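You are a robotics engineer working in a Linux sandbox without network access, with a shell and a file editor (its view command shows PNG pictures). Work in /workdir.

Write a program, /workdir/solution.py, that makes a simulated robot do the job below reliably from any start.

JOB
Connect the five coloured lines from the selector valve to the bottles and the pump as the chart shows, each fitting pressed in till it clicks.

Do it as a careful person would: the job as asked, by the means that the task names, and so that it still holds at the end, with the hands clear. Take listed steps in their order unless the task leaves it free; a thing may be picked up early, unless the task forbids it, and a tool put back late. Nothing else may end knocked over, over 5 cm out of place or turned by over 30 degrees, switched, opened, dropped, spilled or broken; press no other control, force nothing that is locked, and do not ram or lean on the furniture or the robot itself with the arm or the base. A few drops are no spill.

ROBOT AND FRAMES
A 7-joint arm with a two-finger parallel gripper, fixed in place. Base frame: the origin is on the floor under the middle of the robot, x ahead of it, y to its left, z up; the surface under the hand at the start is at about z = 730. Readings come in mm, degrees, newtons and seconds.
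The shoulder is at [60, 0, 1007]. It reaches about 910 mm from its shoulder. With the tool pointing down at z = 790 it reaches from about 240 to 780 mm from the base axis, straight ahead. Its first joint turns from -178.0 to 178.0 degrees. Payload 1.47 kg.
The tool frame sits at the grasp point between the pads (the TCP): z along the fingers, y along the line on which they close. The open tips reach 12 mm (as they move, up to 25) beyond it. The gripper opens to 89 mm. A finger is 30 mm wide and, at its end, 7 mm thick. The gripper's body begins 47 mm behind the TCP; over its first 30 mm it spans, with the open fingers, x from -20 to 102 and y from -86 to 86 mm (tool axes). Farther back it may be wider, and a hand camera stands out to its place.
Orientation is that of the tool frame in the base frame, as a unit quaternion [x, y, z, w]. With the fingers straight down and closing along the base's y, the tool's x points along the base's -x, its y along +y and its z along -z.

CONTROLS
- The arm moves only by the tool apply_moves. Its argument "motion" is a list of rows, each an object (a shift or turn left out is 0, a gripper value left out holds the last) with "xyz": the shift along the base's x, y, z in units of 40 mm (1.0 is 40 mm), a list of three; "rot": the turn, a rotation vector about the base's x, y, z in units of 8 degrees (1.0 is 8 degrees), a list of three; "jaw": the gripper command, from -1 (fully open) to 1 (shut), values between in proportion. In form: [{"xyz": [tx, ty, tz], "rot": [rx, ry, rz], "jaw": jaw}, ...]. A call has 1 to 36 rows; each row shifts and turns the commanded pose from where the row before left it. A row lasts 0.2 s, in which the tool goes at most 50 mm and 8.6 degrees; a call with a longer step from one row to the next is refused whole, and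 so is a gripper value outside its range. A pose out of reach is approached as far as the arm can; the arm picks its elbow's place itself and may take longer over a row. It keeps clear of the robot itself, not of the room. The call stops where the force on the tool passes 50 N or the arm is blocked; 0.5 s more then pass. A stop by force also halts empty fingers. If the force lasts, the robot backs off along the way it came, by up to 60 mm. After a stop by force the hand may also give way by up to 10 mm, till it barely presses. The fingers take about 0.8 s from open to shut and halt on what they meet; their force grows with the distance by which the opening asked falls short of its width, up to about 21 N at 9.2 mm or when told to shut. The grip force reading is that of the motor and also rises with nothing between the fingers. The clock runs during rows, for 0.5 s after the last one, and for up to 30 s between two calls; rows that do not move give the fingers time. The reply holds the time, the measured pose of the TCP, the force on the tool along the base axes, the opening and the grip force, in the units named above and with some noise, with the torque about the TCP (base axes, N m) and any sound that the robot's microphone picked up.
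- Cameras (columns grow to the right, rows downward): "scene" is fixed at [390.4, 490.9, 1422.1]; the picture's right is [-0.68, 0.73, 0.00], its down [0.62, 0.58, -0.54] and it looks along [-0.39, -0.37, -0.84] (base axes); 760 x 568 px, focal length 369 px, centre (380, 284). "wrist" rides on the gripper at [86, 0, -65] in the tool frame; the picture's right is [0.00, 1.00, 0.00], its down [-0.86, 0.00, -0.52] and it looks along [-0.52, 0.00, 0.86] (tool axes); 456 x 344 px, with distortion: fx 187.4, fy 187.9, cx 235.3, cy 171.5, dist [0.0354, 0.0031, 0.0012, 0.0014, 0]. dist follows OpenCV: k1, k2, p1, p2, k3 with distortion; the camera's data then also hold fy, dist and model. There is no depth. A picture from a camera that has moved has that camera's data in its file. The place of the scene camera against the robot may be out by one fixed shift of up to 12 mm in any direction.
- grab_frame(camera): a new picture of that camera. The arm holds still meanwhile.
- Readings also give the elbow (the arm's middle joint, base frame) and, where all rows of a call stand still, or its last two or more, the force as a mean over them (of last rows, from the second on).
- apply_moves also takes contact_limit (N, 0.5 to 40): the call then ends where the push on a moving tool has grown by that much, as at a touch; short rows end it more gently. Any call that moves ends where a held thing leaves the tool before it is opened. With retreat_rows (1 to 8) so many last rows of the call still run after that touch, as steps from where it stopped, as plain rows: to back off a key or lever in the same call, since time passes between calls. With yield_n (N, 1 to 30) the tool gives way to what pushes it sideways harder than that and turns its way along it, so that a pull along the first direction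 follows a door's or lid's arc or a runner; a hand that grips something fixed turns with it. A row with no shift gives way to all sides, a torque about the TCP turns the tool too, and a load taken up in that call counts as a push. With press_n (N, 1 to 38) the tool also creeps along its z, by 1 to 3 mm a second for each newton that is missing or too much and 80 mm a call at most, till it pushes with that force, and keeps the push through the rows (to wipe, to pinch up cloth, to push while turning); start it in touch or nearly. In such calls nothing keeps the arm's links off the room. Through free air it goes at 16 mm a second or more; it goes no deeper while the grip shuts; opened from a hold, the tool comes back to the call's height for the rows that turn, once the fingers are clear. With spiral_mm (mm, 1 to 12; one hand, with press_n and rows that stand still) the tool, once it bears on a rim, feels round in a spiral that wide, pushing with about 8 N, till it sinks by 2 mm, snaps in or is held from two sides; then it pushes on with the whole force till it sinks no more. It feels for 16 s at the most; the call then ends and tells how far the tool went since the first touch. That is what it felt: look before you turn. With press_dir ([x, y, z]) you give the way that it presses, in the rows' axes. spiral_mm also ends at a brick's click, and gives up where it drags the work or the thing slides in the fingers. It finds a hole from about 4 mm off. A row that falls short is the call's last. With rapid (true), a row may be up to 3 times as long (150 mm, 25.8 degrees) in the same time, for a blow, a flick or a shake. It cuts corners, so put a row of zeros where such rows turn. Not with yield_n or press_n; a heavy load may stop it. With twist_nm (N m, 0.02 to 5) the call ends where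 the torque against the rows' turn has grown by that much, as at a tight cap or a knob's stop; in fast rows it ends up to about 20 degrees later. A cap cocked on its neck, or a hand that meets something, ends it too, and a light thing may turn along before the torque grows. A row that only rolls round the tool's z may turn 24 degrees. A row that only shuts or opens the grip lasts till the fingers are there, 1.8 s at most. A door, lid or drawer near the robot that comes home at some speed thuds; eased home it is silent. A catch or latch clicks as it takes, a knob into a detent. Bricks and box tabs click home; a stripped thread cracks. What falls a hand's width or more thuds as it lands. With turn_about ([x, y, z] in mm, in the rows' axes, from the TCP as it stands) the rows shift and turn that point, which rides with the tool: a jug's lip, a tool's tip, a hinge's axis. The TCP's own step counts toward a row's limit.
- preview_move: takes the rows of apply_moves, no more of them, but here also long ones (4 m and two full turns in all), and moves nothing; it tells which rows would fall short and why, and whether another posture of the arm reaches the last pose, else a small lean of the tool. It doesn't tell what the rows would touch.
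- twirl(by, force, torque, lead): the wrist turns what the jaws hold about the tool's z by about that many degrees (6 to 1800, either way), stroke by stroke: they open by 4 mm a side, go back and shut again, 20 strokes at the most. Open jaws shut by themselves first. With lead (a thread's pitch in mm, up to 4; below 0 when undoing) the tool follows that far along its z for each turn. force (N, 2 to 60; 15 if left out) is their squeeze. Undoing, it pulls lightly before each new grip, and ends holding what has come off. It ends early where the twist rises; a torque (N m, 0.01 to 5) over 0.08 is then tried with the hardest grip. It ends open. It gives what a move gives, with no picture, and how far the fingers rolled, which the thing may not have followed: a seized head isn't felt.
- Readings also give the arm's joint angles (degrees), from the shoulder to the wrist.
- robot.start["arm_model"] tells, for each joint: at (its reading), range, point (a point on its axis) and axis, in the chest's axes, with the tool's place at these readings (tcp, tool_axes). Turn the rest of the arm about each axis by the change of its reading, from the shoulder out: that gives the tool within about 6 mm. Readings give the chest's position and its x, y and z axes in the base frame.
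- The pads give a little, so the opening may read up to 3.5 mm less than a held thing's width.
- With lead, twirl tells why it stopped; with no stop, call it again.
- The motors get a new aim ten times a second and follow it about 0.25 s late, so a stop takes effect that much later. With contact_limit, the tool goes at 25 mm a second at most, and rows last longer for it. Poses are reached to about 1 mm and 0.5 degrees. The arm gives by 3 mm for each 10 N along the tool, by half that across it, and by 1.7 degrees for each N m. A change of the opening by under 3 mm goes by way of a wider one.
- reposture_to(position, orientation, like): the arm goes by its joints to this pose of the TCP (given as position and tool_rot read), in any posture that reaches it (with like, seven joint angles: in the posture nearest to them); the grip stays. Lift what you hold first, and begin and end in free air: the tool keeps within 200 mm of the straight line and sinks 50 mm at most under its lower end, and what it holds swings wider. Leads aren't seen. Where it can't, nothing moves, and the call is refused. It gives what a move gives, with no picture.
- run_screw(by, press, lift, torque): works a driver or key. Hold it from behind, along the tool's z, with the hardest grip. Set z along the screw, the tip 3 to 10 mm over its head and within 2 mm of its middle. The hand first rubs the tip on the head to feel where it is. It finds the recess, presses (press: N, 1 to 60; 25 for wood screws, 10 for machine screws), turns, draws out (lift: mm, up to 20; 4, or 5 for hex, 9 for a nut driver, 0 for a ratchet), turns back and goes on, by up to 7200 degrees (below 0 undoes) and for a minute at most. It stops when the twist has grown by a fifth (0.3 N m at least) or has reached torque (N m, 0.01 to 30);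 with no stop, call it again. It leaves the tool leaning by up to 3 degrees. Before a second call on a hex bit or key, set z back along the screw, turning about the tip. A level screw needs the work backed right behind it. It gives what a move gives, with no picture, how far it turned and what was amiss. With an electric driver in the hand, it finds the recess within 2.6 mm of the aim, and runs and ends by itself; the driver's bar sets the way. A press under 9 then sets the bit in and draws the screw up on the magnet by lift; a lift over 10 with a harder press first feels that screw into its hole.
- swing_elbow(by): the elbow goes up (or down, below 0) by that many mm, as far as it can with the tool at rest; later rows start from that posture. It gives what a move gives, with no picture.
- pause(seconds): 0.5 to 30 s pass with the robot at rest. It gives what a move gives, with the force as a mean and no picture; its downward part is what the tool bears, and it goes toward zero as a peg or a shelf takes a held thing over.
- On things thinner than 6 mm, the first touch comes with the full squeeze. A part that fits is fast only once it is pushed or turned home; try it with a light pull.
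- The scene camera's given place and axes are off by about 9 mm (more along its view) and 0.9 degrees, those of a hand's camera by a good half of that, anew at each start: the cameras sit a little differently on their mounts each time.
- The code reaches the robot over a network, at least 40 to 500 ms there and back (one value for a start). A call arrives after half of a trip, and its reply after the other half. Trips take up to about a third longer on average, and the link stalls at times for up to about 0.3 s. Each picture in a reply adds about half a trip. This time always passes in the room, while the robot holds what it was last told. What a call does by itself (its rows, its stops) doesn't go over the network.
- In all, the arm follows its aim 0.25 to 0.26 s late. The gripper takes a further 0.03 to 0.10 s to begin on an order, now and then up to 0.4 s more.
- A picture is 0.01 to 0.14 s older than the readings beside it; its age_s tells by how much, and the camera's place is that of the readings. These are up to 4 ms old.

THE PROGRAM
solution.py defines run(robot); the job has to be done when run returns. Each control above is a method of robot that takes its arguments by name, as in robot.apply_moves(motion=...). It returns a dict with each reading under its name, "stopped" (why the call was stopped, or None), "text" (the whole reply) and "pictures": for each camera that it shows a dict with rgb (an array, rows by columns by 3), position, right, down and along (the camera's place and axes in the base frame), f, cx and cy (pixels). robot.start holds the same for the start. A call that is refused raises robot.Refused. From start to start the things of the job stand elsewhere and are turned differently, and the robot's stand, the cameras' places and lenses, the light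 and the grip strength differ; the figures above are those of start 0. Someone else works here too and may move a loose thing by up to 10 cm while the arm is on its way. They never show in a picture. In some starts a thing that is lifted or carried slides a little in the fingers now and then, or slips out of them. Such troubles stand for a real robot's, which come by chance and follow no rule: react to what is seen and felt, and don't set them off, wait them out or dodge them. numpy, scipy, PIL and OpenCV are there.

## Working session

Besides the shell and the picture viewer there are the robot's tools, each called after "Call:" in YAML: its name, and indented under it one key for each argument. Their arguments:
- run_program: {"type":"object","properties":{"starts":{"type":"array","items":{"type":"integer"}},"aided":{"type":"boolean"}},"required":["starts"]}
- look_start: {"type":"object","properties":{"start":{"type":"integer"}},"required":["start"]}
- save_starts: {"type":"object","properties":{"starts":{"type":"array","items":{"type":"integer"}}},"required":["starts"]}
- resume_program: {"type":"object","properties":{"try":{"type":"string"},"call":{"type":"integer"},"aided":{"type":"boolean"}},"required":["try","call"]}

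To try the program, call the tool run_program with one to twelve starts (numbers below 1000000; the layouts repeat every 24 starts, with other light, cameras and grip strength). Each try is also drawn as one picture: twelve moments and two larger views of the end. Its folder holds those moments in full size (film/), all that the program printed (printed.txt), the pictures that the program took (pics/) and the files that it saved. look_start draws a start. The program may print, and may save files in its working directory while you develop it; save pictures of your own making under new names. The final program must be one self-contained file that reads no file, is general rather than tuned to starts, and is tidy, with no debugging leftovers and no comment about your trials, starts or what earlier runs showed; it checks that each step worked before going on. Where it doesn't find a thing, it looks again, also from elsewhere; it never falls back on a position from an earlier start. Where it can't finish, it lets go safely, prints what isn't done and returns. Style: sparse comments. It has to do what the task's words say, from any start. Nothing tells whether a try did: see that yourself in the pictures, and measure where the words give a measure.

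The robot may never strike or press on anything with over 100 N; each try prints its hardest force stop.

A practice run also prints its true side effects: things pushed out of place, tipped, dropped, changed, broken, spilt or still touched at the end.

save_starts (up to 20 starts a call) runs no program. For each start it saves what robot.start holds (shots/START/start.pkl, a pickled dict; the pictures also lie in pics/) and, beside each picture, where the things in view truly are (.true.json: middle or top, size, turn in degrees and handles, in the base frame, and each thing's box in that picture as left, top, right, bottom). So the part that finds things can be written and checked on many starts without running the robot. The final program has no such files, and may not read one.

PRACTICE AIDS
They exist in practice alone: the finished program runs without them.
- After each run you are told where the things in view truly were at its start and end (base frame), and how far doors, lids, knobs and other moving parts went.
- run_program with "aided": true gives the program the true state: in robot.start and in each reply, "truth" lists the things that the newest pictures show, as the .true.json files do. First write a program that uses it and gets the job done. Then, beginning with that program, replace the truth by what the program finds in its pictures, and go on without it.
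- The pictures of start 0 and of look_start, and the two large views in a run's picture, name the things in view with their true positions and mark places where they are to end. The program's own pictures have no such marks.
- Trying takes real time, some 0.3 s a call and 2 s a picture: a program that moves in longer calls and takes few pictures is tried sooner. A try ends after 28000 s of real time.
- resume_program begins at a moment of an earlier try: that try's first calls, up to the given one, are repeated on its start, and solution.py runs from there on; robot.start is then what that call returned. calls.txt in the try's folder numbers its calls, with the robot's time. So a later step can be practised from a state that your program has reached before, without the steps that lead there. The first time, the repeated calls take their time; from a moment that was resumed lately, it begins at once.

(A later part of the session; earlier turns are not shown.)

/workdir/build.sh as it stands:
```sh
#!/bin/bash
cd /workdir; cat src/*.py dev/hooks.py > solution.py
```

```bash
cd /workdir && cat src/80_hand.py src/90_run.py dev/hooks.py dev/sum.sh
```

```text
class Hand:
    """Picks fittings up, presses them into ports and lays them down."""

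    def __init__(self, arm, camera, planner):
        self.arm, self.camera, self.planner = arm, camera, planner
        self.held = None

    def pick(self, fitting, grip, later=()):
        arm, planner = self.arm, self.planner
        position, stance = grasp_pose(fitting, grip)
        arm.jaws(AJAR)
        arm.follow(arm.way_to(at_height(position + 60 * fitting.axis, TABLE + 190), stance * (1, 0, 0))
                   or arm.way_to(at_height(position, TABLE + 190), stance))
        info(step='over', colour=fitting.colour)
        views = [self.camera.look()]
        seen = fit_fitting(fitting, views, ())
        if seen.quality < 0.45 or apart(seen.centre, fitting.centre) > 8:
            raise Trouble("the fitting is no longer where it was seen")
        arm.follow(arm.way_to(position + 35 * UP, stance, later))
        info(step='pre')
        views.append(self.camera.look())
        seen = fit_fitting(fitting, views, ())
        dbg('fresh', round(seen.quality, 2), seen.centre - fitting.centre, round(seen.dip), round(fitting.dip))
        if apart(seen.centre, fitting.centre) < 2:
            seen = fit_fitting(seen, views + planner.survey.views, planner.bench.blocks)
        if seen.quality < 0.45 or apart(seen.centre, fitting.centre) > 8 or planner.grasp(seen, [grip], fitting)[0] is None:
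            raise Trouble("the fitting is no longer where it was seen")
        position, stance = grasp_pose(seen, grip)
        stance[0] = arm.stance[0] + wrap(stance[0] - arm.stance[0])
        if arm.glide(position + 5 * UP, stance, pace=8) or np.linalg.norm(arm.force) > 6:
            raise Trouble("the fingers came down on something")
        arm.settle_at(position, stance)
        dbg('touch', arm.position - position, arm.force)
        arm.jaws(0)
        dbg('grasp', arm.position - position, arm.force, arm.opening)
        held = seen.in_tool(arm.position, arm.axes)
        if abs(arm.opening - 2 * BODY_R) < 2:
            self.held = Fitting(held.colour, held.centre * (1, 0, 1), unit(held.axis * (1, 0, 1)))
            arm.glide(position + 25 * UP, pace=8)
        self.check_grip()

    def check_grip(self):
        if abs(self.arm.opening - 2 * BODY_R) >= 2:
            raise Trouble("the fingers do not hold the fitting well")

    def plug(self, move):
        arm, port = self.arm, move.port
        self.pick(move.fitting, move.grip, move.stops)
        info(step='grasp'); self.camera.look()
        arm.follow(arm.route(move.stops[:-1], move.stops[-1:]), holding=True)
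        self.check_grip()
        info(step='front', held=(self.held.centre, self.held.axis)); self.camera.look()
        yaw = move.stops[-1][1][0]
        if arm.glide(*over_port(self.held, port, yaw, 10), pace=12):
            raise Trouble("the hand was held up on its way")
        grid = [(1.5 * i, 1.7 * (j + i % 2 / 2)) for i in range(-4, 5) for j in range(-3, 3)]
        for along, across in sorted(grid, key=lambda g: np.hypot(g[0], 1.8 * g[1]))[:17]:
            if self.press(port, yaw, along * heading(yaw) + across * heading(yaw + 90)):
                break
        else:
            raise Trouble("the fitting did not go in")
        arm.jaws(AJAR)
        self.held, port.plugged = None, True
        arm.glide(arm.position - 60 * arm.axes[:, 2], pace=10)

    def press(self, port, yaw, offset):
        """One try at the hole, step by step; true if the fitting clicked in and stands a light pull."""
        arm = self.arm
        position, stance = over_port(self.held, port, yaw, 0)
        arm.settle_at(position + offset + 2.5 * UP, stance)
        arm.sounds, idle, touched, trace = "", arm.force, None, []
        for _ in range(20):
            push = arm.force - idle
            stopped = arm.shift(np.array([0.2 * push[0], 0.2 * push[1], -2.0]))
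            push, depth = arm.force - idle, position[2] - arm.position[2]
            trace.append((round(depth, 1), round(push[2], 1)))
            if touched is None and push[2] > 1.2:
                touched = depth
            on_rim = push[2] > 20 or (push[2] > 6.5 and depth - touched < 0.8)
            if stopped or on_rim or "snap" in arm.sounds or depth > NOSE + 5:
                break
        dbg('press', offset[:2], ' '.join(f'{a}/{b}' for a, b in trace), (arm.position - position)[:2], arm.opening)
        if "snap" in arm.sounds:
            seat = arm.position[2]
            self.ease(idle - 3.5 * UP)
            dbg('pull', arm.force - idle, round(arm.position[2] - seat, 1))
            if arm.position[2] < seat + 3.5:
                self.ease(idle + 12 * UP)
                dbg('home', arm.force - idle, round(arm.position[2] - seat, 1))
                self.ease(idle + UP)
                return True
        self.ease(idle)
        arm.glide(at_height(arm.position, position[2] + 5), pace=6)
        self.check_grip()
        if stopped or touched is None or touched > NOSE - 1:
            raise Trouble("the fitting has shifted in the fingers")
        return False

    def ease(self, goal):
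        """Moves until the force on the tool is about the goal."""
        for _ in range(8):
            excess = self.arm.force - goal
            if np.linalg.norm(excess) < 1.8:
                break
            self.arm.shift(np.clip(excess * (0.15, 0.15, 0.45), -5, 5))

    def lay_down(self, anchor, distance, former):
        """Puts the held fitting on a good spot that far from the line's other end."""
        arm, held = self.arm, self.held
        if arm.position[2] > TABLE + 65:
            spot = self.planner.best_spot(held.colour, anchor, distance, former)
            arm.travel(at_height(spot, TABLE + 75), (bearing(anchor - spot), -np.degrees(np.arcsin(held.axis[2])).clip(0, 20), 0))
        arm.glide(at_height(arm.position, TABLE + 35), pace=6, contact_limit=8)

    def let_go(self):
        self.arm.jaws(AJAR)
        self.held = None
        self.arm.glide(self.arm.position - 45 * self.arm.axes[:, 2], pace=10)

    def fetch(self, tube, pinch, anchor, spot, lift):
        """Pinches a tube and brings its first end to the spot, by lifting it or else by dragging it."""
        arm = self.arm
        index, position, stance = pinch
        arm.jaws(AJAR)
        arm.travel(position + 30 * UP, stance)
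        info(step='pinch'); self.camera.look()
        arm.glide(position, pace=6, contact_limit=10)
        arm.jaws(0)
        dbg('pinch', index, len(tube), position, stance, arm.opening, arm.force, lift)
        if arm.opening < 1:
            raise Trouble("the fingers missed the tube")
        leash = max(min((len(tube) - index) * STRIDE + np.linalg.norm(tube[-1] - anchor) - 30, TUBE - index * STRIDE), 50)
        loose = max(TUBE - leash, 30)
        back = heading(bearing(anchor - spot))
        swing = wrap(bearing(back) - bearing(tube[index + 2] - tube[index - 2]))
        turned = np.array([arm.outward(spot) + np.clip(arm.stance[0] + swing - arm.outward(spot), -150, 150), 0, 0])

        def within_leash(point, height):
            rise = np.clip(TABLE + height - anchor[2], -0.8 * leash, 0.8 * leash)
            reach = min(apart(point, anchor), np.sqrt(leash ** 2 - rise ** 2))
            return anchor + reach * heading(bearing(point - anchor)) + rise * UP

        arm.glide(arm.position + 25 * UP, pace=8)
        stops = [(arm.position + 5 * UP, arm.stance)]
        if lift or loose > 140:
            stops += [(within_leash(position, 130 + loose), arm.stance * (1, 0, 0)), (within_leash(spot, 130 + loose), turned)]
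        for height in np.arange(40 + 0.15 * loose, 130 + loose, 15):
            goal = within_leash(spot + 0.7 * loose * back, height)
            low = [(goal, stops[-1][1]), (goal, turned)]
            if self.planner.clear(stops[-1:] + low, 2):
                stops += low
                break
        arm.follow(arm.route(stops))
        info(step='fetched'); self.camera.look()
        self.let_go()


class Job:
    """Looks, does the next thing, and looks again until every line is connected."""

    def __init__(self, arm):
        self.arm, self.camera = arm, Camera(arm)
        self.bench = Bench(arm, self.camera)
        info(ports=[(p.kind, p.point, p.name) for p in self.bench.ports], yaw=self.bench.yaw)
        self.setbacks = dict.fromkeys(COLOURS, 0)
        survey = self.look_over()
        if not all(survey.fittings.values()):
            survey = self.look_over(True)
        if not any(survey.fittings.values()):
            raise Trouble("the lines were not found")
        self.planner = Planner(arm, self.bench, survey)
        self.hand = Hand(arm, self.camera, self.planner)

    def ports(self, colour):
        return [port for port in self.bench.ports if port.colour == colour]

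    def open_lines(self):
        return [colour for colour in COLOURS if not all(port.plugged for port in self.ports(colour))]

    def look_over(self, widely=False):
        bench = self.bench
        aims = [(-225, 150, 360, 20), (-215, 0, 385, 5), (-225, -150, 360, 20)]
        if (self.arm.position - bench.valve) @ heading(bench.yaw + 90) < 0:
            aims.reverse()
        if widely:
            aims += [(-200, -310, 400, 15), (-20, -170, 440, 28), (0, 50, 440, 28), (-120, 290, 420, 25)]
        info(step='overview', round=_LOG['calls'])
        aims = [(bench.place(ahead, left), far, bench.yaw, pitch) for ahead, left, far, pitch in aims]
        views = list(self.camera.tour(aims))
        if len(views) < 2:
            self.arm.straighten()
            views = list(self.camera.tour(aims))
        if len(views) < 2:
            raise Trouble("the arm cannot get to where it sees the bench")
        for port in bench.ports:
            if port.plugged and sum(locate_port(view, port.kind, port.point, 2) is not None for view in views) > 1:
                dbg('UNPLUGGED', port)
                port.plugged = False
        self.arm.blocks = bench.blocks + [Block(port.point, port.point[2] + BODY + CONE, BODY_R)
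                                          for port in bench.ports if port.plugged]
        free_ends = {colour: sum(not port.plugged for port in self.ports(colour)) for colour in self.open_lines()}
        return Survey(views, bench, free_ends)

    def next_lines(self):
        """A line that is half done; else those whose valve ports are farthest back, since a fitting bars the way past it."""
        lines = [colour for colour in self.open_lines() if self.setbacks[colour] < 8]
        depth = {colour: self.ports(colour)[0].point @ heading(self.bench.yaw) for colour in lines}
        return ([colour for colour in lines if any(port.plugged for port in self.ports(colour))][:1]
                or [colour for colour in lines if depth[colour] > max(depth.values()) - 35])

    def anchor(self, colour, end):
        """What holds a line's other end in place, and how far from it this end likes to lie."""
        plugged = [port.point for port in self.ports(colour) if port.plugged]
        return (plugged[0], 285) if plugged else (end, TUBE)

    def step(self, lines):
        planner, survey = self.planner, self.planner.survey
        moves = [planner.move(fitting, port, partner) for colour in lines for fitting in survey.fittings[colour]
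                 for port, partner in itertools.permutations(self.ports(colour)) if not port.plugged]
        move = min(filter(None, moves), key=lambda m: m.cost + 10 * self.setbacks[m.fitting.colour], default=None)
        colour = move.fitting.colour if move else min(lines, key=self.setbacks.get)
        report(self, lines, moves, move)
        try:
            if move:
                self.hand.plug(move)
                return
            self.bring_out(colour)
        except Trouble as trouble:
            print(f"{colour} line: {trouble}")
            dbg('TROUBLE', trouble)
            if self.hand.held and self.arm.opening > 1:
                with suppress(Trouble):
                    self.hand.lay_down(*self.anchor(colour, move.landing), move.fitting.centre)
            self.hand.let_go()
        self.setbacks[colour] += 1

    def bring_out(self, colour):
        """Pulls an end that cannot be grasped into the open, by its tube."""
        survey = self.planner.survey = self.look_over(True)
        ends, options = survey.fittings[colour], []
        ways = [np.vstack([end.tail, plain_part(trace_tube(survey.views, colour, end.tail, -end.axis, TUBE))[:, :3]]) for end in ends]
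        if not ends:
            tube = survey.whole_tube(colour)
            ways = [max(tube, tube[::-1], key=lambda way: np.linalg.norm(way[0] - self.anchor(colour, self.bench.valve)[0]))]
        for way in ways:
            anchor, distance = self.anchor(colour, way[-1])
            pinch = self.planner.pinch(colour, way, survey.clutter(None)) or self.planner.pinch(colour, way, [])
            if pinch:
                options.append((way, pinch, anchor, self.planner.best_spot(colour, anchor, distance, way[0]), not ends))
        if not options:
            raise Trouble("there is no room to get hold of it")
        self.hand.fetch(*min(options, key=lambda option: option[1][0]))

    def work(self):
        for _ in range(40):
            lines = self.next_lines()
            if not lines:
                break
            self.step(lines)
            self.planner.survey = self.look_over(not self.open_lines())


def run(robot):
    arm, job = Arm(robot), None
    try:
        job = Job(arm)
        job.work()
    except (Trouble, robot.Refused) as trouble:
        print(f"Stopped: {trouble}")
        arm.jaws(AJAR)
    left = job.open_lines() if job else COLOURS
    print(f"Not connected: the {', '.join(left)} line(s)." if left else "All five lines are connected.")


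# ---- development hooks ----
import pickle as _pickle, time as _time, traceback as _tb, sys as _sys
np.set_printoptions(precision=2, suppress=True, linewidth=160)
_LOG = dict(views=[], notes=[], calls=0, clock=0)
_OUT = open('dbg.txt', 'w')
def dbg(*a): print(f"[{_LOG['calls']} {_LOG['clock']:.0f}s v{len(_LOG['views'])-1}]", *a, file=_OUT, flush=True)
class _Spy:
    def __init__(s, r): s._r = r; s.start = r.start; s.Refused = r.Refused; s.truth = r.start.get('truth')
    def __getattr__(s, n):
        f = getattr(s._r, n)
        def g(**k):
            try: r = f(**k)
            except s._r.Refused as e:
                dbg('REFUSED', n, e); raise
            _LOG['calls'] += 1; _LOG['clock'] = r.get('clock', _LOG['clock'])
            if n == 'grab_frame': s.truth = r.get('truth')
            if r.get('heard'): dbg('heard', r['heard'])
            if r.get('stopped') and 'as much as was asked' not in r['stopped']: dbg('stopped', n, r['stopped'])
            if n == 'reposture_to' and np.abs(np.array(r['joint angles']) - k['like']).max() > 12: dbg('posture', np.array(k['like']).round(), r['joint angles'])
            if 'position' in r: _LOG['notes'].append((_LOG['calls'], n, r['clock'], r['position'], r.get('mean force', r['wrist_force']), r['opening'], r['joint angles'], r['moment']))
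            return r
        return g
_vinit = View.__init__
def _vi(self, camera, picture):
    _vinit(self, camera, picture)
    fr = _sys._getframe(1); names = []
    while fr and len(names) < 4: names.append(fr.f_code.co_name); fr = fr.f_back
    tag = [n for n in names if n not in ('look', 'look_at', '__init__')]
    self.truth = getattr(camera.arm.robot, 'truth', None)
    _LOG['views'].append(dict(picture, p=self.tcp, R=self.tool, opening=self.opening, truth=self.truth, tag=(tag or [''])[0], call=_LOG['calls'], info=dict(_LOG.get('info', {}))))
    _LOG['camera'] = camera
View.__init__ = _vi
_run = run
def run(robot):
    t = _time.time()
    try: _run(_Spy(robot))
    except Exception: _tb.print_exc(file=_sys.stdout)
    finally:
        cam = _LOG.pop('camera', None)
        for v in _LOG['views']: v['mount'] = cam.mount; v['nominal'] = cam.nominal
        _pickle.dump(_LOG['views'], open('frames.pkl', 'wb')); _pickle.dump({k: v for k, v in _LOG.items() if k != 'views'}, open('log.pkl', 'wb'))
        dbg('real time', round(_time.time() - t), 'cpu', round(_time.process_time()))
def info(**k): _LOG.setdefault('info', {}).update(k)
def uvof(b): return lambda p: ((np.array(p) - at_height(b.valve, TABLE)) @ turn(b.yaw * UP)).round().astype(int).tolist()
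def report(job, lines, moves, move):
    b = job.bench; uv = lambda p: ((np.array(p) - at_height(b.valve, TABLE)) @ turn(b.yaw * UP)).round().astype(int).tolist()
    s = job.planner.survey
    dbg('seen', {c: [(uv(f.centre), round(wrap(bearing(f.axis) - b.yaw)), round(f.dip), round(f.quality, 2)) for f in s.fittings[c]] for c in lines})
    if len(moves) > 1: dbg('costs', [(m.fitting.colour[0], uv(m.fitting.centre)[1], m.port.name, round(m.cost)) for m in moves if m], 'cover', {c: round(float(s.cover(c, s.tubes[c])), 2) for c in lines})
    if move:
        info(port=move.port.name)
        dbg('MOVE', move.fitting.colour, move.port.name, 'grip', move.grip, 'hi', uv(move.stops[1][0]), 'via', uv(move.stops[2][0]), 'front', uv(move.stops[3][0]), 'yaw', round(move.stops[-1][1][0] - b.yaw), 'landing', uv(move.landing))
#!/bin/bash
# compact summary of runs
for r in "$@"; do echo "== $r"; python3 - $r <<'P'
import sys,re
L=open(sys.argv[1]+'/dbg.txt').read().split('\n'); o=[];
ch=sum(' chart ' in l for l in L); lab=[l.split()[-1] for l in L if ' label ' in l]
print(' chart views',ch,'labels',' '.join(lab), L[-2].split('] ')[-1])
for l in L:
    t=l.split('] ',1)[-1]; h=l.split('] ')[0]+']'
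    if t.startswith('MOVE'): w=t.split(); o.append(f"| {w[1][0]}{w[2][0].upper()}")
    elif t.startswith('grasp'):
        n=[float(x) for x in re.findall(r'-?\d+\.?\d*',t)]; f=sum(x*x for x in n[3:6])**.5
        if f>6 or not 12<=n[6]<=13.3: o.append(f"g{n[6]}/{f:.0f}N")
    elif t.startswith('press'): o.append('p')
    elif t.startswith('tour') and ' 420, ' in t: pass
    elif re.match('TROUBLE|REFUSED|stopped|UNPL|tour|pinch|false|inhand!',t) or (t.startswith('heard') and 'snap' not in t): o.append(f"\n   {h} {t[:130]}\n  ")
print(' ',' '.join(o).replace('\n   \n','\n').replace('p p','pp').replace('p p','pp'))
P
done
```

```bash
cd /workdir && ./build.sh && diff -r src /tmp/src018 && echo same; ls runs | tail -5; nproc; free -g
```

```text
same
018_start42
018_start43
018_start44
018_start47
018_start55
2
               total        used        free      shared  buff/cache   available
Mem:               3           0           3           0           0           3
Swap:              0           0           0
```

Call:
run_program:
  starts: [25,28,29,34,35,36,37,38,39,40,45,46]
  aided: true

```text
start 25: the program ran to its end; ended at 1535 s after 1083 calls; force stops 0; side effects: none; picture: runs/019_start25/film.png
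truly, at the start (base frame, mm): red line middle [202.0, 430.0, 732.0]; red fitting middle [64.0, 576.0, 736.0], turned 43.0 degrees; red fitting middle [339.0, 284.0, 736.0], turned 43.0 degrees; white line middle [225.0, 463.0, 732.0]; white fitting middle [84.0, 605.0, 736.0], turned 45.0 degrees; white fitting middle [367.0, 322.0, 736.0], turned 45.0 degrees; yellow line middle [243.0, 498.0, 732.0]; yellow fitting middle [102.0, 639.0, 736.0], turned 45.0 degrees; yellow fitting middle [385.0, 356.0, 736.0], turned 45.0 degrees; blue line middle [278.0, 515.0, 732.0]; blue fitting middle [419.0, 374.0, 736.0], turned 45.0 degrees; green line middle [292.0, 557.0, 732.0]; green fitting middle [437.0, 420.0, 736.0], turned 47.0 degrees; tip rack middle [711.0, 279.0, 757.0], turned -45.0 degrees
truly, at the end (base frame, mm): red line middle [373.0, 647.0, 858.0]; red fitting middle [296.0, 685.0, 850.0], turned 67.0 degrees; red fitting middle [361.0, 631.0, 800.0], turned -120.0 degrees; white line middle [473.0, 583.0, 884.0]; white fitting middle [406.0, 625.0, 800.0], turned 10.0 degrees; white fitting middle [428.0, 489.0, 840.0], turned -140.0 degrees; yellow line middle [438.0, 453.0, 827.0]; yellow fitting middle [412.0, 580.0, 800.0], turned 54.0 degrees; yellow fitting middle [494.0, 338.0, 850.0], turned -75.0 degrees; blue line middle [293.0, 671.0, 817.0]; blue fitting middle [236.0, 745.0, 850.0], turned 68.0 degrees; blue fitting middle [341.0, 592.0, 800.0], turned -127.0 degrees; green line middle [456.0, 492.0, 816.0]; green fitting middle [515.0, 454.0, 850.0], turned 60.0 degrees; green fitting middle [372.0, 560.0, 800.0], turned 136.0 degrees; manifold cover middle [117.0, 902.0, 739.0], turned -45.0 degrees
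All five lines are connected.

start 28: the program did not end by itself; ended at 1195 s after 909 calls; force stops 0; side effects: none; picture: runs/019_start28/film.png
truly, at the start (base frame, mm): red line middle [148.0, 445.0, 732.0]; red fitting middle [1.0, 581.0, 736.0], turned 47.0 degrees; red fitting middle [296.0, 310.0, 736.0], turned 48.0 degrees; white line middle [112.0, 502.0, 732.0]; white fitting middle [-29.0, 643.0, 736.0], turned 44.0 degrees; white fitting middle [253.0, 361.0, 736.0], turned 43.0 degrees; yellow line middle [137.0, 527.0, 732.0]; yellow fitting middle [-6.0, 668.0, 736.0], turned 45.0 degrees; yellow fitting middle [281.0, 389.0, 736.0], turned 48.0 degrees; blue line middle [172.0, 551.0, 732.0]; blue fitting middle [30.0, 692.0, 736.0], turned 45.0 degrees; blue fitting middle [313.0, 409.0, 736.0], turned 45.0 degrees; green line middle [196.0, 600.0, 732.0]; green fitting middle [62.0, 748.0, 736.0], turned 42.0 degrees; green fitting middle [331.0, 452.0, 736.0], turned 42.0 degrees
truly, at the end (base frame, mm): red line middle [267.0, 675.0, 849.0]; red fitting middle [190.0, 721.0, 850.0], turned 69.0 degrees; red fitting middle [256.0, 667.0, 800.0], turned -113.0 degrees; white line middle [355.0, 625.0, 896.0]; white fitting middle [300.0, 660.0, 800.0], turned 55.0 degrees; white fitting middle [322.0, 524.0, 840.0], turned -132.0 degrees; yellow line middle [395.0, 506.0, 858.0]; yellow fitting middle [306.0, 616.0, 800.0], turned 53.0 degrees; yellow fitting middle [389.0, 374.0, 850.0], turned -162.0 degrees; blue line middle [187.0, 706.0, 818.0]; blue fitting middle [130.0, 781.0, 850.0], turned 67.0 degrees; blue fitting middle [235.0, 627.0, 800.0], turned -120.0 degrees; green line middle [196.0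, 600.0, 732.0]; green fitting middle [62.0, 748.0, 736.0], turned 42.0 degrees; green fitting middle [331.0, 452.0, 736.0], turned 42.0 degrees; line chart middle [565.0, 757.0, 863.0], turned -26.0 degrees

start 29: the program ran to its end; ended at 1570 s after 1020 calls; force stops 0; side effects: none; picture: runs/019_start29/film.png
truly, at the start (base frame, mm): red line middle [168.0, 441.0, 732.0]; red fitting middle [303.0, 294.0, 736.0], turned 42.0 degrees; white line middle [255.0, 425.0, 732.0]; white fitting middle [389.0, 276.0, 736.0], turned 42.0 degrees; yellow line middle [224.0, 498.0, 732.0]; yellow fitting middle [367.0, 358.0, 736.0], turned 46.0 degrees; blue line middle [259.0, 519.0, 732.0]; blue fitting middle [406.0, 383.0, 736.0], turned 47.0 degrees; green line middle [304.0, 551.0, 732.0]; green fitting middle [442.0, 406.0, 736.0], turned 43.0 degrees; tip rack middle [711.0, 279.0, 757.0], turned -45.0 degrees
truly, at the end (base frame, mm): red line middle [373.0, 648.0, 857.0]; red fitting middle [296.0, 685.0, 850.0], turned 66.0 degrees; red fitting middle [361.0, 631.0, 800.0], turned -119.0 degrees; white line middle [472.0, 582.0, 886.0]; white fitting middle [406.0, 625.0, 800.0], turned 8.0 degrees; white fitting middle [428.0, 489.0, 841.0], turned -141.0 degrees; yellow line middle [443.0, 458.0, 828.0]; yellow fitting middle [412.0, 580.0, 800.0], turned 53.0 degrees; yellow fitting middle [494.0, 339.0, 850.0], turned -77.0 degrees; blue line middle [284.0, 687.0, 820.0]; blue fitting middle [237.0, 746.0, 850.0], turned 69.0 degrees; blue fitting middle [341.0, 592.0, 800.0], turned -37.0 degrees; green line middle [462.0, 491.0, 823.0]; green fitting middle [515.0, 454.0, 850.0], turned 50.0 degrees; green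 fitting middle [372.0, 560.0, 800.0], turned 136.0 degrees; manifold cover middle [117.0, 902.0, 739.0], turned -45.0 degrees
All five lines are connected.

start 34: the program ran to its end; ended at 1637 s after 1098 calls; force stops 0; side effects: none; picture: runs/019_start34/film.png
truly, at the start (base frame, mm): red line middle [298.0, 352.0, 732.0]; red fitting middle [159.0, 495.0, 736.0], turned 44.0 degrees; red fitting middle [437.0, 208.0, 736.0], turned 44.0 degrees; white line middle [246.0, 433.0, 732.0]; white fitting middle [112.0, 581.0, 736.0], turned 42.0 degrees; white fitting middle [380.0, 284.0, 736.0], turned 42.0 degrees; yellow line middle [279.0, 462.0, 732.0]; yellow fitting middle [137.0, 604.0, 736.0], turned 45.0 degrees; yellow fitting middle [420.0, 321.0, 736.0], turned 45.0 degrees; blue line middle [313.0, 480.0, 732.0]; blue fitting middle [172.0, 622.0, 736.0], turned 45.0 degrees; blue fitting middle [455.0, 339.0, 736.0], turned 45.0 degrees; green line middle [350.0, 520.0, 732.0]; green fitting middle [212.0, 665.0, 736.0], turned 44.0 degrees; green fitting middle [488.0, 375.0, 736.0], turned 44.0 degrees
truly, at the end (base frame, mm): red line middle [430.0, 627.0, 887.0]; red fitting middle [332.0, 650.0, 850.0], turned 70.0 degrees; red fitting middle [396.0, 596.0, 800.0], turned -119.0 degrees; white line middle [441.0, 525.0, 824.0]; white fitting middle [441.0, 589.0, 800.0], turned 9.0 degrees; white fitting middle [463.0, 453.0, 841.0], turned -148.0 degrees; yellow line middle [473.0, 415.0, 825.0]; yellow fitting middle [448.0, 545.0, 800.0], turned 45.0 degrees; yellow fitting middle [529.0, 303.0, 850.0], turned -82.0 degrees; blue line middle [320.0, 659.0, 829.0]; blue fitting middle [272.0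, 710.0, 850.0], turned 68.0 degrees; blue fitting middle [376.0, 556.0, 800.0], turned -44.0 degrees; green line middle [497.0, 472.0, 858.0]; green fitting middle [550.0, 418.0, 850.0], turned 61.0 degrees; green fitting middle [408.0, 525.0, 800.0], turned -179.0 degrees; manifold cover middle [152.0, 866.0, 739.0], turned -45.0 degrees
All five lines are connected.

start 35: the program ran to its end; ended at 1404 s after 970 calls; force stops 0; side effects: none; picture: runs/019_start35/film.png
truly, at the start (base frame, mm): red line middle [175.0, 373.0, 732.0]; red fitting middle [30.0, 511.0, 736.0], turned 46.0 degrees; red fitting middle [320.0, 235.0, 736.0], turned 46.0 degrees; white line middle [225.0, 392.0, 732.0]; white fitting middle [84.0, 534.0, 736.0], turned 45.0 degrees; white fitting middle [367.0, 251.0, 736.0], turned 45.0 degrees; yellow line middle [243.0, 427.0, 732.0]; yellow fitting middle [102.0, 568.0, 736.0], turned 45.0 degrees; yellow fitting middle [385.0, 286.0, 736.0], turned 45.0 degrees; blue line middle [278.0, 445.0, 732.0]; blue fitting middle [136.0, 586.0, 736.0], turned 45.0 degrees; blue fitting middle [419.0, 303.0, 736.0], turned 45.0 degrees; green line middle [295.0, 479.0, 732.0]; green fitting middle [154.0, 621.0, 736.0], turned 45.0 degrees; green fitting middle [437.0, 338.0, 736.0], turned 45.0 degrees
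truly, at the end (base frame, mm): red line middle [375.0, 577.0, 861.0]; red fitting middle [297.0, 615.0, 850.0], turned 61.0 degrees; red fitting middle [361.0, 561.0, 800.0], turned -119.0 degrees; white line middle [479.0, 505.0, 874.0]; white fitting middle [405.0, 554.0, 800.0], turned 10.0 degrees; white fitting middle [428.0, 418.0, 841.0], turned -154.0 degrees; yellow line middle [436.0, 376.0, 823.0]; yellow fitting middle [412.0, 510.0, 800.0], turned 38.0 degrees; yellow fitting middle [494.0, 267.0, 850.0], turned -76.0 degrees; blue line middle [288.0, 610.0, 817.0]; blue fitting middle [237.0, 675.0, 850.0], turned 68.0 degrees; blue fitting middle [341.0, 521.0, 800.0], turned -96.0 degrees; green line middle [461.0, 421.0, 826.0]; green fitting middle [514.0, 383.0, 850.0], turned 59.0 degrees; green fitting middle [372.0, 489.0, 800.0], turned 129.0 degrees; manifold cover middle [117.0, 831.0, 739.0], turned -45.0 degrees
All five lines are connected.

start 36: the program ran to its end; ended at 1318 s after 1047 calls; force stops 0; side effects: none; picture: runs/019_start36/film.png
truly, at the start (base frame, mm): red line middle [11.0, 457.0, 732.0]; red fitting middle [-131.0, 597.0, 736.0], turned 45.0 degrees; red fitting middle [153.0, 316.0, 736.0], turned 45.0 degrees; white line middle [94.0, 407.0, 732.0]; white fitting middle [-30.0, 564.0, 736.0], turned 38.0 degrees; white fitting middle [218.0, 250.0, 736.0], turned 38.0 degrees; yellow line middle [77.0, 488.0, 732.0]; yellow fitting middle [-61.0, 633.0, 736.0], turned 44.0 degrees; yellow fitting middle [215.0, 343.0, 736.0], turned 44.0 degrees; blue line middle [101.0, 551.0, 732.0]; blue fitting middle [-40.0, 692.0, 736.0], turned 45.0 degrees; blue fitting middle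 [243.0, 409.0, 736.0], turned 45.0 degrees; green line middle [119.0, 585.0, 732.0]; green fitting middle [-23.0, 727.0, 736.0], turned 45.0 degrees; green fitting middle [260.0, 444.0, 736.0], turned 45.0 degrees
truly, at the end (base frame, mm): red line middle [195.0, 686.0, 847.0]; red fitting middle [120.0, 721.0, 850.0], turned 76.0 degrees; red fitting middle [185.0, 667.0, 800.0], turned -113.0 degrees; white line middle [287.0, 622.0, 896.0]; white fitting middle [229.0, 660.0, 800.0], turned 10.0 degrees; white fitting middle [252.0, 524.0, 841.0], turned -133.0 degrees; yellow line middle [324.0, 503.0, 857.0]; yellow fitting middle [236.0, 616.0, 800.0], turned 9.0 degrees; yellow fitting middle [318.0, 374.0, 851.0], turned -160.0 degrees; blue line middle [86.0, 731.0, 834.0]; blue fitting middle [164.0, 627.0, 800.0], turned -67.0 degrees; blue fitting middle [60.0, 781.0, 850.0], turned -91.0 degrees; green line middle [280.0, 527.0, 821.0]; green fitting middle [196.0, 596.0, 800.0], turned -75.0 degrees; green fitting middle [338.0, 489.0, 850.0], turned -127.0 degrees; line chart middle [393.0, 702.0, 863.0], turned -50.0 degrees
All five lines are connected.

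start 37: the program ran to its end; ended at 1342 s after 999 calls; force stops 0; side effects: none; picture: runs/019_start37/film.png
truly, at the start (base frame, mm): red line middle [249.0, 376.0, 732.0]; red fitting middle [116.0, 526.0, 736.0], turned 42.0 degrees; red fitting middle [382.0, 227.0, 736.0], turned 42.0 degrees; white line middle [214.0, 458.0, 732.0]; white fitting middle [70.0, 595.0, 736.0], turned 46.0 degrees; white fitting middle [360.0, 320.0, 736.0], turned 46.0 degrees; yellow line middle [243.0, 498.0, 732.0]; yellow fitting middle [102.0, 639.0, 736.0], turned 45.0 degrees; yellow fitting middle [385.0, 356.0, 736.0], turned 45.0 degrees; blue line middle [278.0, 515.0, 732.0]; blue fitting middle [136.0, 657.0, 736.0], turned 45.0 degrees; blue fitting middle [419.0, 374.0, 736.0], turned 45.0 degrees; green line middle [289.0, 559.0, 732.0]; green fitting middle [145.0, 698.0, 736.0], turned 46.0 degrees; green fitting middle [433.0, 420.0, 736.0], turned 46.0 degrees
truly, at the end (base frame, mm): red line middle [393.0, 663.0, 888.0]; red fitting middle [296.0, 685.0, 850.0], turned 68.0 degrees; red fitting middle [361.0, 631.0, 800.0], turned -120.0 degrees; white line middle [471.0, 583.0, 886.0]; white fitting middle [406.0, 625.0, 800.0], turned 8.0 degrees; white fitting middle [428.0, 489.0, 841.0], turned -141.0 degrees; yellow line middle [437.0, 450.0, 824.0]; yellow fitting middle [412.0, 580.0, 800.0], turned 46.0 degrees; yellow fitting middle [494.0, 338.0, 850.0], turned -76.0 degrees; blue line middle [288.0, 683.0, 819.0]; blue fitting middle [237.0, 746.0, 850.0], turned 68.0 degrees; blue fitting middle [341.0, 592.0, 800.0], turned -79.0 degrees; green line middle [462.0, 491.0, 824.0]; green fitting middle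 [514.0, 453.0, 850.0], turned 61.0 degrees; green fitting middle [372.0, 560.0, 800.0], turned 92.0 degrees; manifold cover middle [117.0, 902.0, 739.0], turned -45.0 degrees
All five lines are connected.

start 38: the program did not end by itself; ended at 1057 s after 668 calls; force stops 0; side effects: none; picture: runs/019_start38/film.png
truly, at the start (base frame, mm): red line middle [141.0, 360.0, 732.0]; red fitting middle [-9.0, 493.0, 736.0], turned 48.0 degrees; red fitting middle [291.0, 228.0, 736.0], turned 48.0 degrees; white line middle [106.0, 432.0, 732.0]; white fitting middle [-35.0, 574.0, 736.0], turned 45.0 degrees; white fitting middle [247.0, 290.0, 736.0], turned 45.0 degrees; yellow line middle [143.0, 454.0, 732.0]; yellow fitting middle [5.0, 599.0, 736.0], turned 44.0 degrees; yellow fitting middle [281.0, 309.0, 736.0], turned 44.0 degrees; blue line middle [167.0, 485.0, 732.0]; blue fitting middle [27.0, 628.0, 736.0], turned 44.0 degrees; blue fitting middle [307.0, 342.0, 736.0], turned 44.0 degrees; green line middle [203.0, 506.0, 732.0]; green fitting middle [63.0, 650.0, 736.0], turned 44.0 degrees; green fitting middle [342.0, 363.0, 736.0], turned 44.0 degrees
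truly, at the end (base frame, mm): red line middle [220.0, 537.0, 805.0]; red fitting middle [190.0, 649.0, 850.0], turned 67.0 degrees; red fitting middle [190.0, 369.0, 736.0], turned -13.0 degrees; white line middle [366.0, 549.0, 883.0]; white fitting middle [300.0, 589.0, 800.0], turned 53.0 degrees; white fitting middle [322.0, 453.0, 840.0], turned -147.0 degrees; yellow line middle [391.0, 424.0, 848.0]; yellow fitting middle [306.0, 545.0, 800.0], turned 2.0 degrees; yellow fitting middle [389.0, 303.0, 850.0], turned -176.0 degrees; blue line middle [167.0, 485.0, 732.0]; blue fitting middle [28.0, 628.0, 736.0], turned 44.0 degrees; blue fitting middle [307.0, 342.0, 736.0], turned 44.0 degrees; green line middle [203.0, 506.0, 732.0]; green fitting middle [63.0, 650.0, 736.0], turned 44.0 degrees; green fitting middle [342.0, 363.0, 736.0], turned 44.0 degrees; tip rack middle [605.0, 244.0, 757.0], turned -45.0 degrees
red line: there is no room to get hold of it
red line: there is no room to get hold of it

start 39: the program ran to its end; ended at 1311 s after 993 calls; force stops 0; side effects: none; picture: runs/019_start39/film.png
truly, at the start (base frame, mm): red line middle [144.0, 400.0, 732.0]; red fitting middle [0.0, 539.0, 736.0], turned 46.0 degrees; red fitting middle [289.0, 262.0, 736.0], turned 46.0 degrees; white line middle [231.0, 388.0, 732.0]; white fitting middle [97.0, 535.0, 736.0], turned 42.0 degrees; white fitting middle [366.0, 240.0, 736.0], turned 42.0 degrees; yellow line middle [205.0, 448.0, 732.0]; yellow fitting middle [65.0, 591.0, 736.0], turned 44.0 degrees; yellow fitting middle [344.0, 304.0, 736.0], turned 44.0 degrees; blue line middle [229.0, 491.0, 732.0]; blue fitting middle [84.0, 629.0, 736.0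], turned 46.0 degrees; blue fitting middle [374.0, 353.0, 736.0], turned 46.0 degrees; green line middle [268.0, 514.0, 732.0]; green fitting middle [125.0, 654.0, 736.0], turned 45.0 degrees; green fitting middle [410.0, 373.0, 736.0], turned 45.0 degrees
truly, at the end (base frame, mm): red line middle [338.0, 614.0, 854.0]; red fitting middle [261.0, 650.0, 850.0], turned 68.0 degrees; red fitting middle [326.0, 596.0, 800.0], turned -120.0 degrees; white line middle [436.0, 549.0, 885.0]; white fitting middle [370.0, 589.0, 800.0], turned 54.0 degrees; white fitting middle [393.0, 453.0, 840.0], turned -148.0 degrees; yellow line middle [463.0, 430.0, 864.0]; yellow fitting middle [377.0, 545.0, 800.0], turned 5.0 degrees; yellow fitting middle [459.0, 303.0, 850.0], turned -169.0 degrees; blue line middle [250.0, 650.0, 819.0]; blue fitting middle [201.0, 710.0, 850.0], turned 69.0 degrees; blue fitting middle [305.0, 556.0, 800.0], turned -45.0 degrees; green line middle [425.0, 455.0, 823.0]; green fitting middle [479.0, 418.0, 850.0], turned 60.0 degrees; green fitting middle [337.0, 525.0, 800.0], turned 93.0 degrees; manifold cover middle [81.0, 866.0, 739.0], turned -45.0 degrees
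All five lines are connected.

start 40: the program ran to its end; ended at 1663 s after 986 calls; force stops 0; side effects: none; picture: runs/019_start40/film.png
truly, at the start (base frame, mm): red line middle [124.0, 334.0, 732.0]; red fitting middle [267.0, 195.0, 736.0], turned 46.0 degrees; white line middle [186.0, 345.0, 732.0]; white fitting middle [325.0, 201.0, 736.0], turned 44.0 degrees; yellow line middle [163.0, 426.0, 732.0]; yellow fitting middle [304.0, 285.0, 736.0], turned 45.0 degrees; blue line middle [207.0, 445.0, 732.0]; blue fitting middle [349.0, 303.0, 736.0], turned 45.0 degrees; green line middle [233.0, 484.0, 732.0]; green fitting middle [371.0, 339.0, 736.0], turned 44.0 degrees; line chart middle [512.0, 657.0, 863.0], turned -38.0 degrees; tip rack middle [640.0, 209.0, 757.0], turned -45.0 degrees
truly, at the end (base frame, mm): red line middle [302.0, 576.0, 849.0]; red fitting middle [226.0, 614.0, 850.0], turned 68.0 degrees; red fitting middle [290.0, 561.0, 800.0], turned -119.0 degrees; white line middle [359.0, 501.0, 841.0]; white fitting middle [335.0, 554.0, 800.0], turned 2.0 degrees; white fitting middle [357.0, 418.0, 840.0], turned -153.0 degrees; yellow line middle [425.0, 391.0, 862.0]; yellow fitting middle [342.0, 509.0, 800.0], turned -47.0 degrees; yellow fitting middle [424.0, 268.0, 851.0], turned 177.0 degrees; blue line middle [214.0, 616.0, 817.0]; blue fitting middle [166.0, 675.0, 851.0], turned 68.0 degrees; blue fitting middle [270.0, 521.0, 800.0], turned -50.0 degrees; green line middle [386.0, 420.0, 820.0]; green fitting middle [443.0, 383.0, 850.0], turned 47.0 degrees; green fitting middle [302.0, 489.0, 800.0], turned 85.0 degrees; manifold cover middle [46.0, 831.0, 739.0], turned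 -45.0 degrees
All five lines are connected.

start 45: the program ran to its end; ended at 1440 s after 976 calls; force stops 0; side effects: none; picture: runs/019_start45/film.png
truly, at the start (base frame, mm): red line middle [208.0, 331.0, 732.0]; red fitting middle [65.0, 471.0, 736.0], turned 45.0 degrees; red fitting middle [350.0, 191.0, 736.0], turned 45.0 degrees; white line middle [253.0, 343.0, 732.0]; white fitting middle [106.0, 478.0, 736.0], turned 51.0 degrees; white fitting middle [393.0, 200.0, 736.0], turned 43.0 degrees; yellow line middle [217.0, 411.0, 732.0]; yellow fitting middle [61.0, 537.0, 736.0], turned 56.0 degrees; yellow fitting middle [369.0, 280.0, 736.0], turned 50.0 degrees; blue line middle [296.0, 381.0, 732.0]; blue fitting middle [169.0, 536.0, 736.0], turned 39.0 degrees; blue fitting middle [422.0, 226.0, 736.0], turned 38.0 degrees; green line middle [293.0, 478.0, 732.0]; green fitting middle [147.0, 614.0, 736.0], turned 47.0 degrees; green fitting middle [440.0, 342.0, 736.0], turned 47.0 degrees
truly, at the end (base frame, mm): red line middle [395.0, 595.0, 880.0]; red fitting middle [296.0, 615.0, 850.0], turned 61.0 degrees; red fitting middle [361.0, 561.0, 800.0], turned -119.0 degrees; white line middle [403.0, 488.0, 822.0]; white fitting middle [406.0, 554.0, 800.0], turned 8.0 degrees; white fitting middle [428.0, 418.0, 840.0], turned -155.0 degrees; yellow line middle [477.0, 410.0, 900.0]; yellow fitting middle [412.0, 510.0, 800.0], turned 35.0 degrees; yellow fitting middle [494.0, 268.0, 850.0], turned -75.0 degrees; blue line middle [287.0, 609.0, 817.0]; blue fitting middle [236.0, 675.0, 850.0], turned 68.0 degrees; blue fitting middle [341.0, 521.0, 800.0], turned -97.0 degrees; green line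 middle [461.0, 421.0, 825.0]; green fitting middle [514.0, 383.0, 850.0], turned 66.0 degrees; green fitting middle [372.0, 489.0, 800.0], turned 129.0 degrees; manifold cover middle [117.0, 831.0, 739.0], turned -45.0 degrees
All five lines are connected.

start 46: the program ran to its end; ended at 1474 s after 1011 calls; force stops 0; side effects: none; picture: runs/019_start46/film.png
truly, at the start (base frame, mm): red line middle [80.0, 473.0, 732.0]; red fitting middle [-56.0, 620.0, 736.0], turned 43.0 degrees; red fitting middle [215.0, 326.0, 736.0], turned 43.0 degrees; white line middle [119.0, 498.0, 732.0]; white fitting middle [-22.0, 640.0, 736.0], turned 45.0 degrees; white fitting middle [261.0, 357.0, 736.0], turned 45.0 degrees; yellow line middle [137.0, 533.0, 732.0]; yellow fitting middle [-4.0, 675.0, 736.0], turned 45.0 degrees; yellow fitting middle [279.0, 392.0, 736.0], turned 45.0 degrees; blue line middle [172.0, 551.0, 732.0]; blue fitting middle [30.0, 692.0, 736.0], turned 45.0 degrees; blue fitting middle [313.0, 409.0, 736.0], turned 45.0 degrees; green line middle [202.0, 584.0, 732.0]; green fitting middle [63.0, 727.0, 736.0], turned 44.0 degrees; green fitting middle [342.0, 440.0, 736.0], turned 44.0 degrees
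truly, at the end (base frame, mm): red line middle [265.0, 671.0, 842.0]; red fitting middle [190.0, 721.0, 850.0], turned 68.0 degrees; red fitting middle [255.0, 667.0, 800.0], turned -113.0 degrees; white line middle [364.0, 620.0, 887.0]; white fitting middle [300.0, 660.0, 800.0], turned 9.0 degrees; white fitting middle [322.0, 524.0, 841.0], turned -133.0 degrees; yellow line middle [394.0, 507.0, 859.0]; yellow fitting middle [306.0, 616.0, 800.0], turned 53.0 degrees; yellow fitting middle [389.0, 374.0, 850.0], turned -162.0 degrees; blue line middle [182.0, 716.0, 816.0]; blue fitting middle [131.0, 781.0, 850.0], turned 69.0 degrees; blue fitting middle [235.0, 627.0, 800.0], turned -74.0 degrees; green line middle [350.0, 528.0, 814.0]; green fitting middle [409.0, 489.0, 850.0], turned 51.0 degrees; green fitting middle [266.0, 595.0, 800.0], turned 150.0 degrees; line chart middle [501.0, 669.0, 863.0], turned -55.0 degrees
All five lines are connected.
```

```bash
cd /workdir; for s in 28 38; do echo "=== $s"; ls -la runs/019_start$s; cat runs/019_start$s/printed.txt; tail -12 runs/019_start$s/dbg.txt | cut -c1-400; tail -3 runs/019_start$s/calls.txt | cut -c1-300; done; dmesg 2>/dev/null | tail; cat /sys/fs/cgroup/memory.events 2>/dev/null; cat /sys/fs/cgroup/memory.peak 2>/dev/null
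```

```text
=== 28
total 1476
drwxr-xr-x  4 agent agent    4096 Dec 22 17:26 .
drwxr-xr-x 59 agent agent    4096 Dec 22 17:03 ..
-rw-r--r--  1 agent agent   21516 Jan  1  1970 calls.txt
-rw-r--r--  1 agent agent    7749 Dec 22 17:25 dbg.txt
drwxr-xr-x  2 agent agent    4096 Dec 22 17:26 film
-rw-r--r--  1 agent agent 1369347 Jan  1  1970 film.png
drwxr-xr-x  2 agent agent   12288 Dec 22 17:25 pics
-rw-r--r--  1 agent agent       0 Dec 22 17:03 printed.txt
-rw-r--r--  1 agent agent   78391 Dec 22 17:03 solution.py
[791 1049s v76] seen {'blue': [([-202, 15, 7], -150, -2, 0.86)]}
[791 1049s v76] MOVE blue 1 grip (20, 0) hi [-185, 29, 77] via [-180, 35, 80] front [-143, 36, 117] yaw -7 landing [4, 205, 176]
[802 1064s v78] fresh 0.84 [-0.   -0.27  0.38] 6 -2
[807 1072s v78] touch [-0.18  0.54 -0.41] [-0.12 -0.04  0.08]
[808 1073s v78] grasp [-0.08  0.54 -0.31] [ 0.06 -0.09 -0.08] 12.6
[838 1112s v80] heard snap
[838 1112s v80] press [0. 0.] -1.3/-0.3 1.2/1.6 2.4/3.1 3.0/4.1 4.1/5.7 4.9/7.6 5.6/8.8 6.1/10.2 9.3/8.4 [-0.6  -0.04] 12.6
[842 1118s v80] pull [ 0.36  1.16 -3.98] 0.3
[850 1129s v80] home [-1.35 -2.05 11.  ] -1.0
[880 1165s v83] seen {'green': [([-68, 229, 7], 88, 4, 0.86), ([-86, -168, 7], -91, 6, 0.84)]}
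[880 1165s v83] costs [] cover {'green': 0.0}
[909 1194s v89] tour (array([-17.24, 753.68, 730.  ]), 420, np.float64(44.8749490597061), 25) the arm has no way there
907 1193.4 s reposture_to
908 1194.5 s pause
909 1194.6 s grab_frame
=== 38
total 1580
drwxr-xr-x  4 agent agent    4096 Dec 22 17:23 .
drwxr-xr-x 59 agent agent    4096 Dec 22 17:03 ..
-rw-r--r--  1 agent agent   15657 Jan  1  1970 calls.txt
-rw-r--r--  1 agent agent    5990 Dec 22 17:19 dbg.txt
drwxr-xr-x  2 agent agent    4096 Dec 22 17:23 film
-rw-r--r--  1 agent agent 1487839 Jan  1  1970 film.png
drwxr-xr-x  2 agent agent    4096 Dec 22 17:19 pics
-rw-r--r--  1 agent agent      90 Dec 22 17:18 printed.txt
-rw-r--r--  1 agent agent   78391 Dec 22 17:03 solution.py
red line: there is no room to get hold of it
red line: there is no room to get hold of it
[467 748s v47] touch [-0.09 -0.27 -0.14] [-0.1   1.37  2.79]
[468 749s v47] grasp [-0.79 -0.87 -0.14] [0.04 0.18 3.43] 12.6
[505 806s v49] heard snap
[505 806s v49] press [0. 0.] 0.2/0.3 2.1/1.8 3.7/3.6 5.0/4.7 5.5/6.1 5.8/7.0 6.4/8.9 7.3/11.2 10.5/8.2 [-0.59 -0.09] 12.3
[508 811s v49] pull [ 0.23  1.05 -3.75] 0.4
[516 825s v49] home [-1.16 -0.85 11.76] -0.9
[536 858s v49] posture [ 97.   0.   4. 117. -21.  53.  67.] [83.3, 0.1, 17.7, 116.9, -20.7, 53.1, 66.9]
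[546 870s v52] seen {'red': [([-194, -78, 6], -147, -1, 0.85)]}
[580 917s v59] TROUBLE there is no room to get hold of it
[595 942s v62] seen {'red': [([-194, -78, 6], -147, -1, 0.86)]}
[629 989s v69] TROUBLE there is no room to get hold of it
[644 1017s v72] seen {'red': [([-194, -78, 6], -147, -1, 0.85)]}
666 1054.9 s reposture_to
667 1056.3 s pause
668 1056.7 s grab_frame
```

```bash
cd /workdir && dev/sum.sh runs/019*
```

```text
== runs/019_start25
 chart views 1 labels 0.91 0.9 0.93 0.94 0.93 real time 1674 cpu 129
  | yB pppp 
   [202 280s v20] tour (array([326.06, 332.1 , 730.  ]), 360, np.float64(45.14669516856992), 20) the arm has no way there
   [202 280s v20] tour (array([226.77, 444.99, 730.  ]), 385, np.float64(45.14669516856992), 5) the arm has no way there
   [202 280s v20] tour (array([113.38, 543.69, 730.  ]), 360, np.float64(45.14669516856992), 20) the arm has no way there
   | y4 p | wP p | w3 p | rB p | r2 p | bB p 
   [780 1121s v73] pinch 7 48 [256.48 524.11 755.2 ] [80.98  0.    0.  ] 2.8 [ 0.07 -0.01 -0.06] False
   | b1 p | gB p | g5 p
== runs/019_start28
 chart views 1 labels 0.9 0.82 0.94 0.96 0.93 tour (array([-17.24, 753.68, 730.  ]), 420, np.float64(44.8749490597061), 25) the arm has no way there
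  | yB p | y4 p | wP p | w3 p | rB p | r2 p | bB p 
   [768 1026s v72] pinch 7 61 [155.26 576.95 755.2 ] [83.99  0.    0.  ] 3.3 [ 0.08 -0.58  1.74] False
   | b1 p
== runs/019_start29
 chart views 1 labels 0.89 0.86 0.96 0.92 0.9 real time 1679 cpu 121
  | yB p 
   [176 258s v20] tour (array([324.93, 332.73, 730.  ]), 360, np.float64(44.91837349692932), 20) the arm has no way there
   [176 258s v20] tour (array([226.09, 446.01, 730.  ]), 385, np.float64(44.91837349692932), 5) the arm has no way there
   [176 258s v20] tour (array([113.1 , 545.17, 730.  ]), 360, np.float64(44.91837349692932), 20) the arm has no way there
   | y4 p | wP p | w3 g12.8/7N p | rB p | r2 p | bB pppp | b1 p | gB 
   [873 1353s v75] REFUSED reposture_to it found no way there; nothing moved
   p | g5 p
== runs/019_start34
 chart views 1 labels 0.92 0.89 0.96 0.94 0.92 real time 1782 cpu 125
  | yB p | y4 p | wP p | w3 p | rB pppp | r2 p | bB p | b1 p 
   [886 1337s v80] pinch 7 61 [254.37 618.75 755.2 ] [-26.4   0.    0. ] 2.7 [ 0.09 -0.11 -0.07] False
   | gB p | g5 p
== runs/019_start35
 chart views 1 labels 0.94 0.89 0.95 0.95 0.92 real time 1617 cpu 122
  | yB p 
   [165 226s v20] tour (array([325.13, 261.82, 730.  ]), 360, np.float64(44.94685594269228), 20) the arm has no way there
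   [165 226s v20] tour (array([226.24, 375.05, 730.  ]), 385, np.float64(44.94685594269228), 5) the arm has no way there
   [165 226s v20] tour (array([113.2 , 474.15, 730.  ]), 360, np.float64(44.94685594269228), 20) the arm has no way there
   | y4 p | wP p | w3 p | rB p | r2 p | bB p | b1 p | gB p | g5 p
== runs/019_start36
 chart views 2 labels 0.87 0.83 0.98 0.9 0.86 real time 1514 cpu 125
  | yB p | y4 p | wP p | w3 p | rB p | r2 p | bB p 
   [752 955s v73] pinch 7 38 [-75.64 658.65 755.2 ] [54.59  0.    0.  ] 2.4 [ 0.11 -0.05  0.26] False
   | b1 p | gB p | g5 p
== runs/019_start37
 chart views 1 labels 0.94 0.89 0.96 0.95 0.94 real time 1561 cpu 116
  | yB p 
   [174 222s v20] tour (array([325.23, 332.38, 730.  ]), 360, np.float64(44.97030024704773), 20) the arm has no way there
   [174 222s v20] tour (array([226.29, 445.57, 730.  ]), 385, np.float64(44.97030024704773), 5) the arm has no way there
   [174 222s v20] tour (array([113.2 , 544.62, 730.  ]), 360, np.float64(44.97030024704773), 20) the arm has no way there
   | y4 p | wP p | w3 p | rB p | r2 p | bB p | b1 g12.8/7N p | gB p | g5 p
== runs/019_start38
 chart views 1 labels 0.89 0.84 0.93 0.95 0.92 seen {'red': [([-194, -78, 6], -147, -1, 0.85)]}
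  
   [83 112s v12] false port Port(kind='pump', point=array([338.2 , 497.02, 830.  ]), yaw=0.0, name='', colour='', plugged=False)
   | yB p | y4 p | wP g13.1/16N p | w3 p | rB p 
   [580 917s v59] TROUBLE there is no room to get hold of it
   [629 989s v69] TROUBLE there is no room to get hold of it
  
== runs/019_start39
 chart views 1 labels 0.9 0.87 0.97 0.93 0.9 real time 1525 cpu 115
  | yB p | y4 p | wP p | w3 p | rB p | r2 p | bB p | b1 p | gB p | g5 p
== runs/019_start40
 chart views 1 labels 0.93 0.88 0.96 0.95 0.94 real time 1737 cpu 117
  | yB p | y4 p | wP p | w3 p | rB p | r2 p | bB p | b1 p | gB 
   [831 1388s v75] REFUSED reposture_to it found no way there; nothing moved
   p | g5 p
== runs/019_start45
 chart views 1 labels 0.93 0.9 0.96 0.94 0.92 real time 1668 cpu 127
  | wP p | w3 p | yB g12.7/9N p 
   [346 508s v34] tour (array([324.78, 261.78, 730.  ]), 360, np.float64(44.9126135976438), 20) the arm has no way there
   [346 508s v34] tour (array([225.96, 375.07, 730.  ]), 385, np.float64(44.9126135976438), 5) the arm has no way there
   [346 508s v34] tour (array([112.97, 474.24, 730.  ]), 360, np.float64(44.9126135976438), 20) the arm has no way there
   | y4 g12.7/9N p | rB p | r2 p | bB p | b1 p | gB p | g5 p
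== runs/019_start46
 chart views 4 labels 0.89 0.86 0.97 0.95 0.93 real time 1564 cpu 111
  | yB p | y4 p | wP p | w3 p | rB p | r2 p | bB p | b1 p | gB p | g5 p
```

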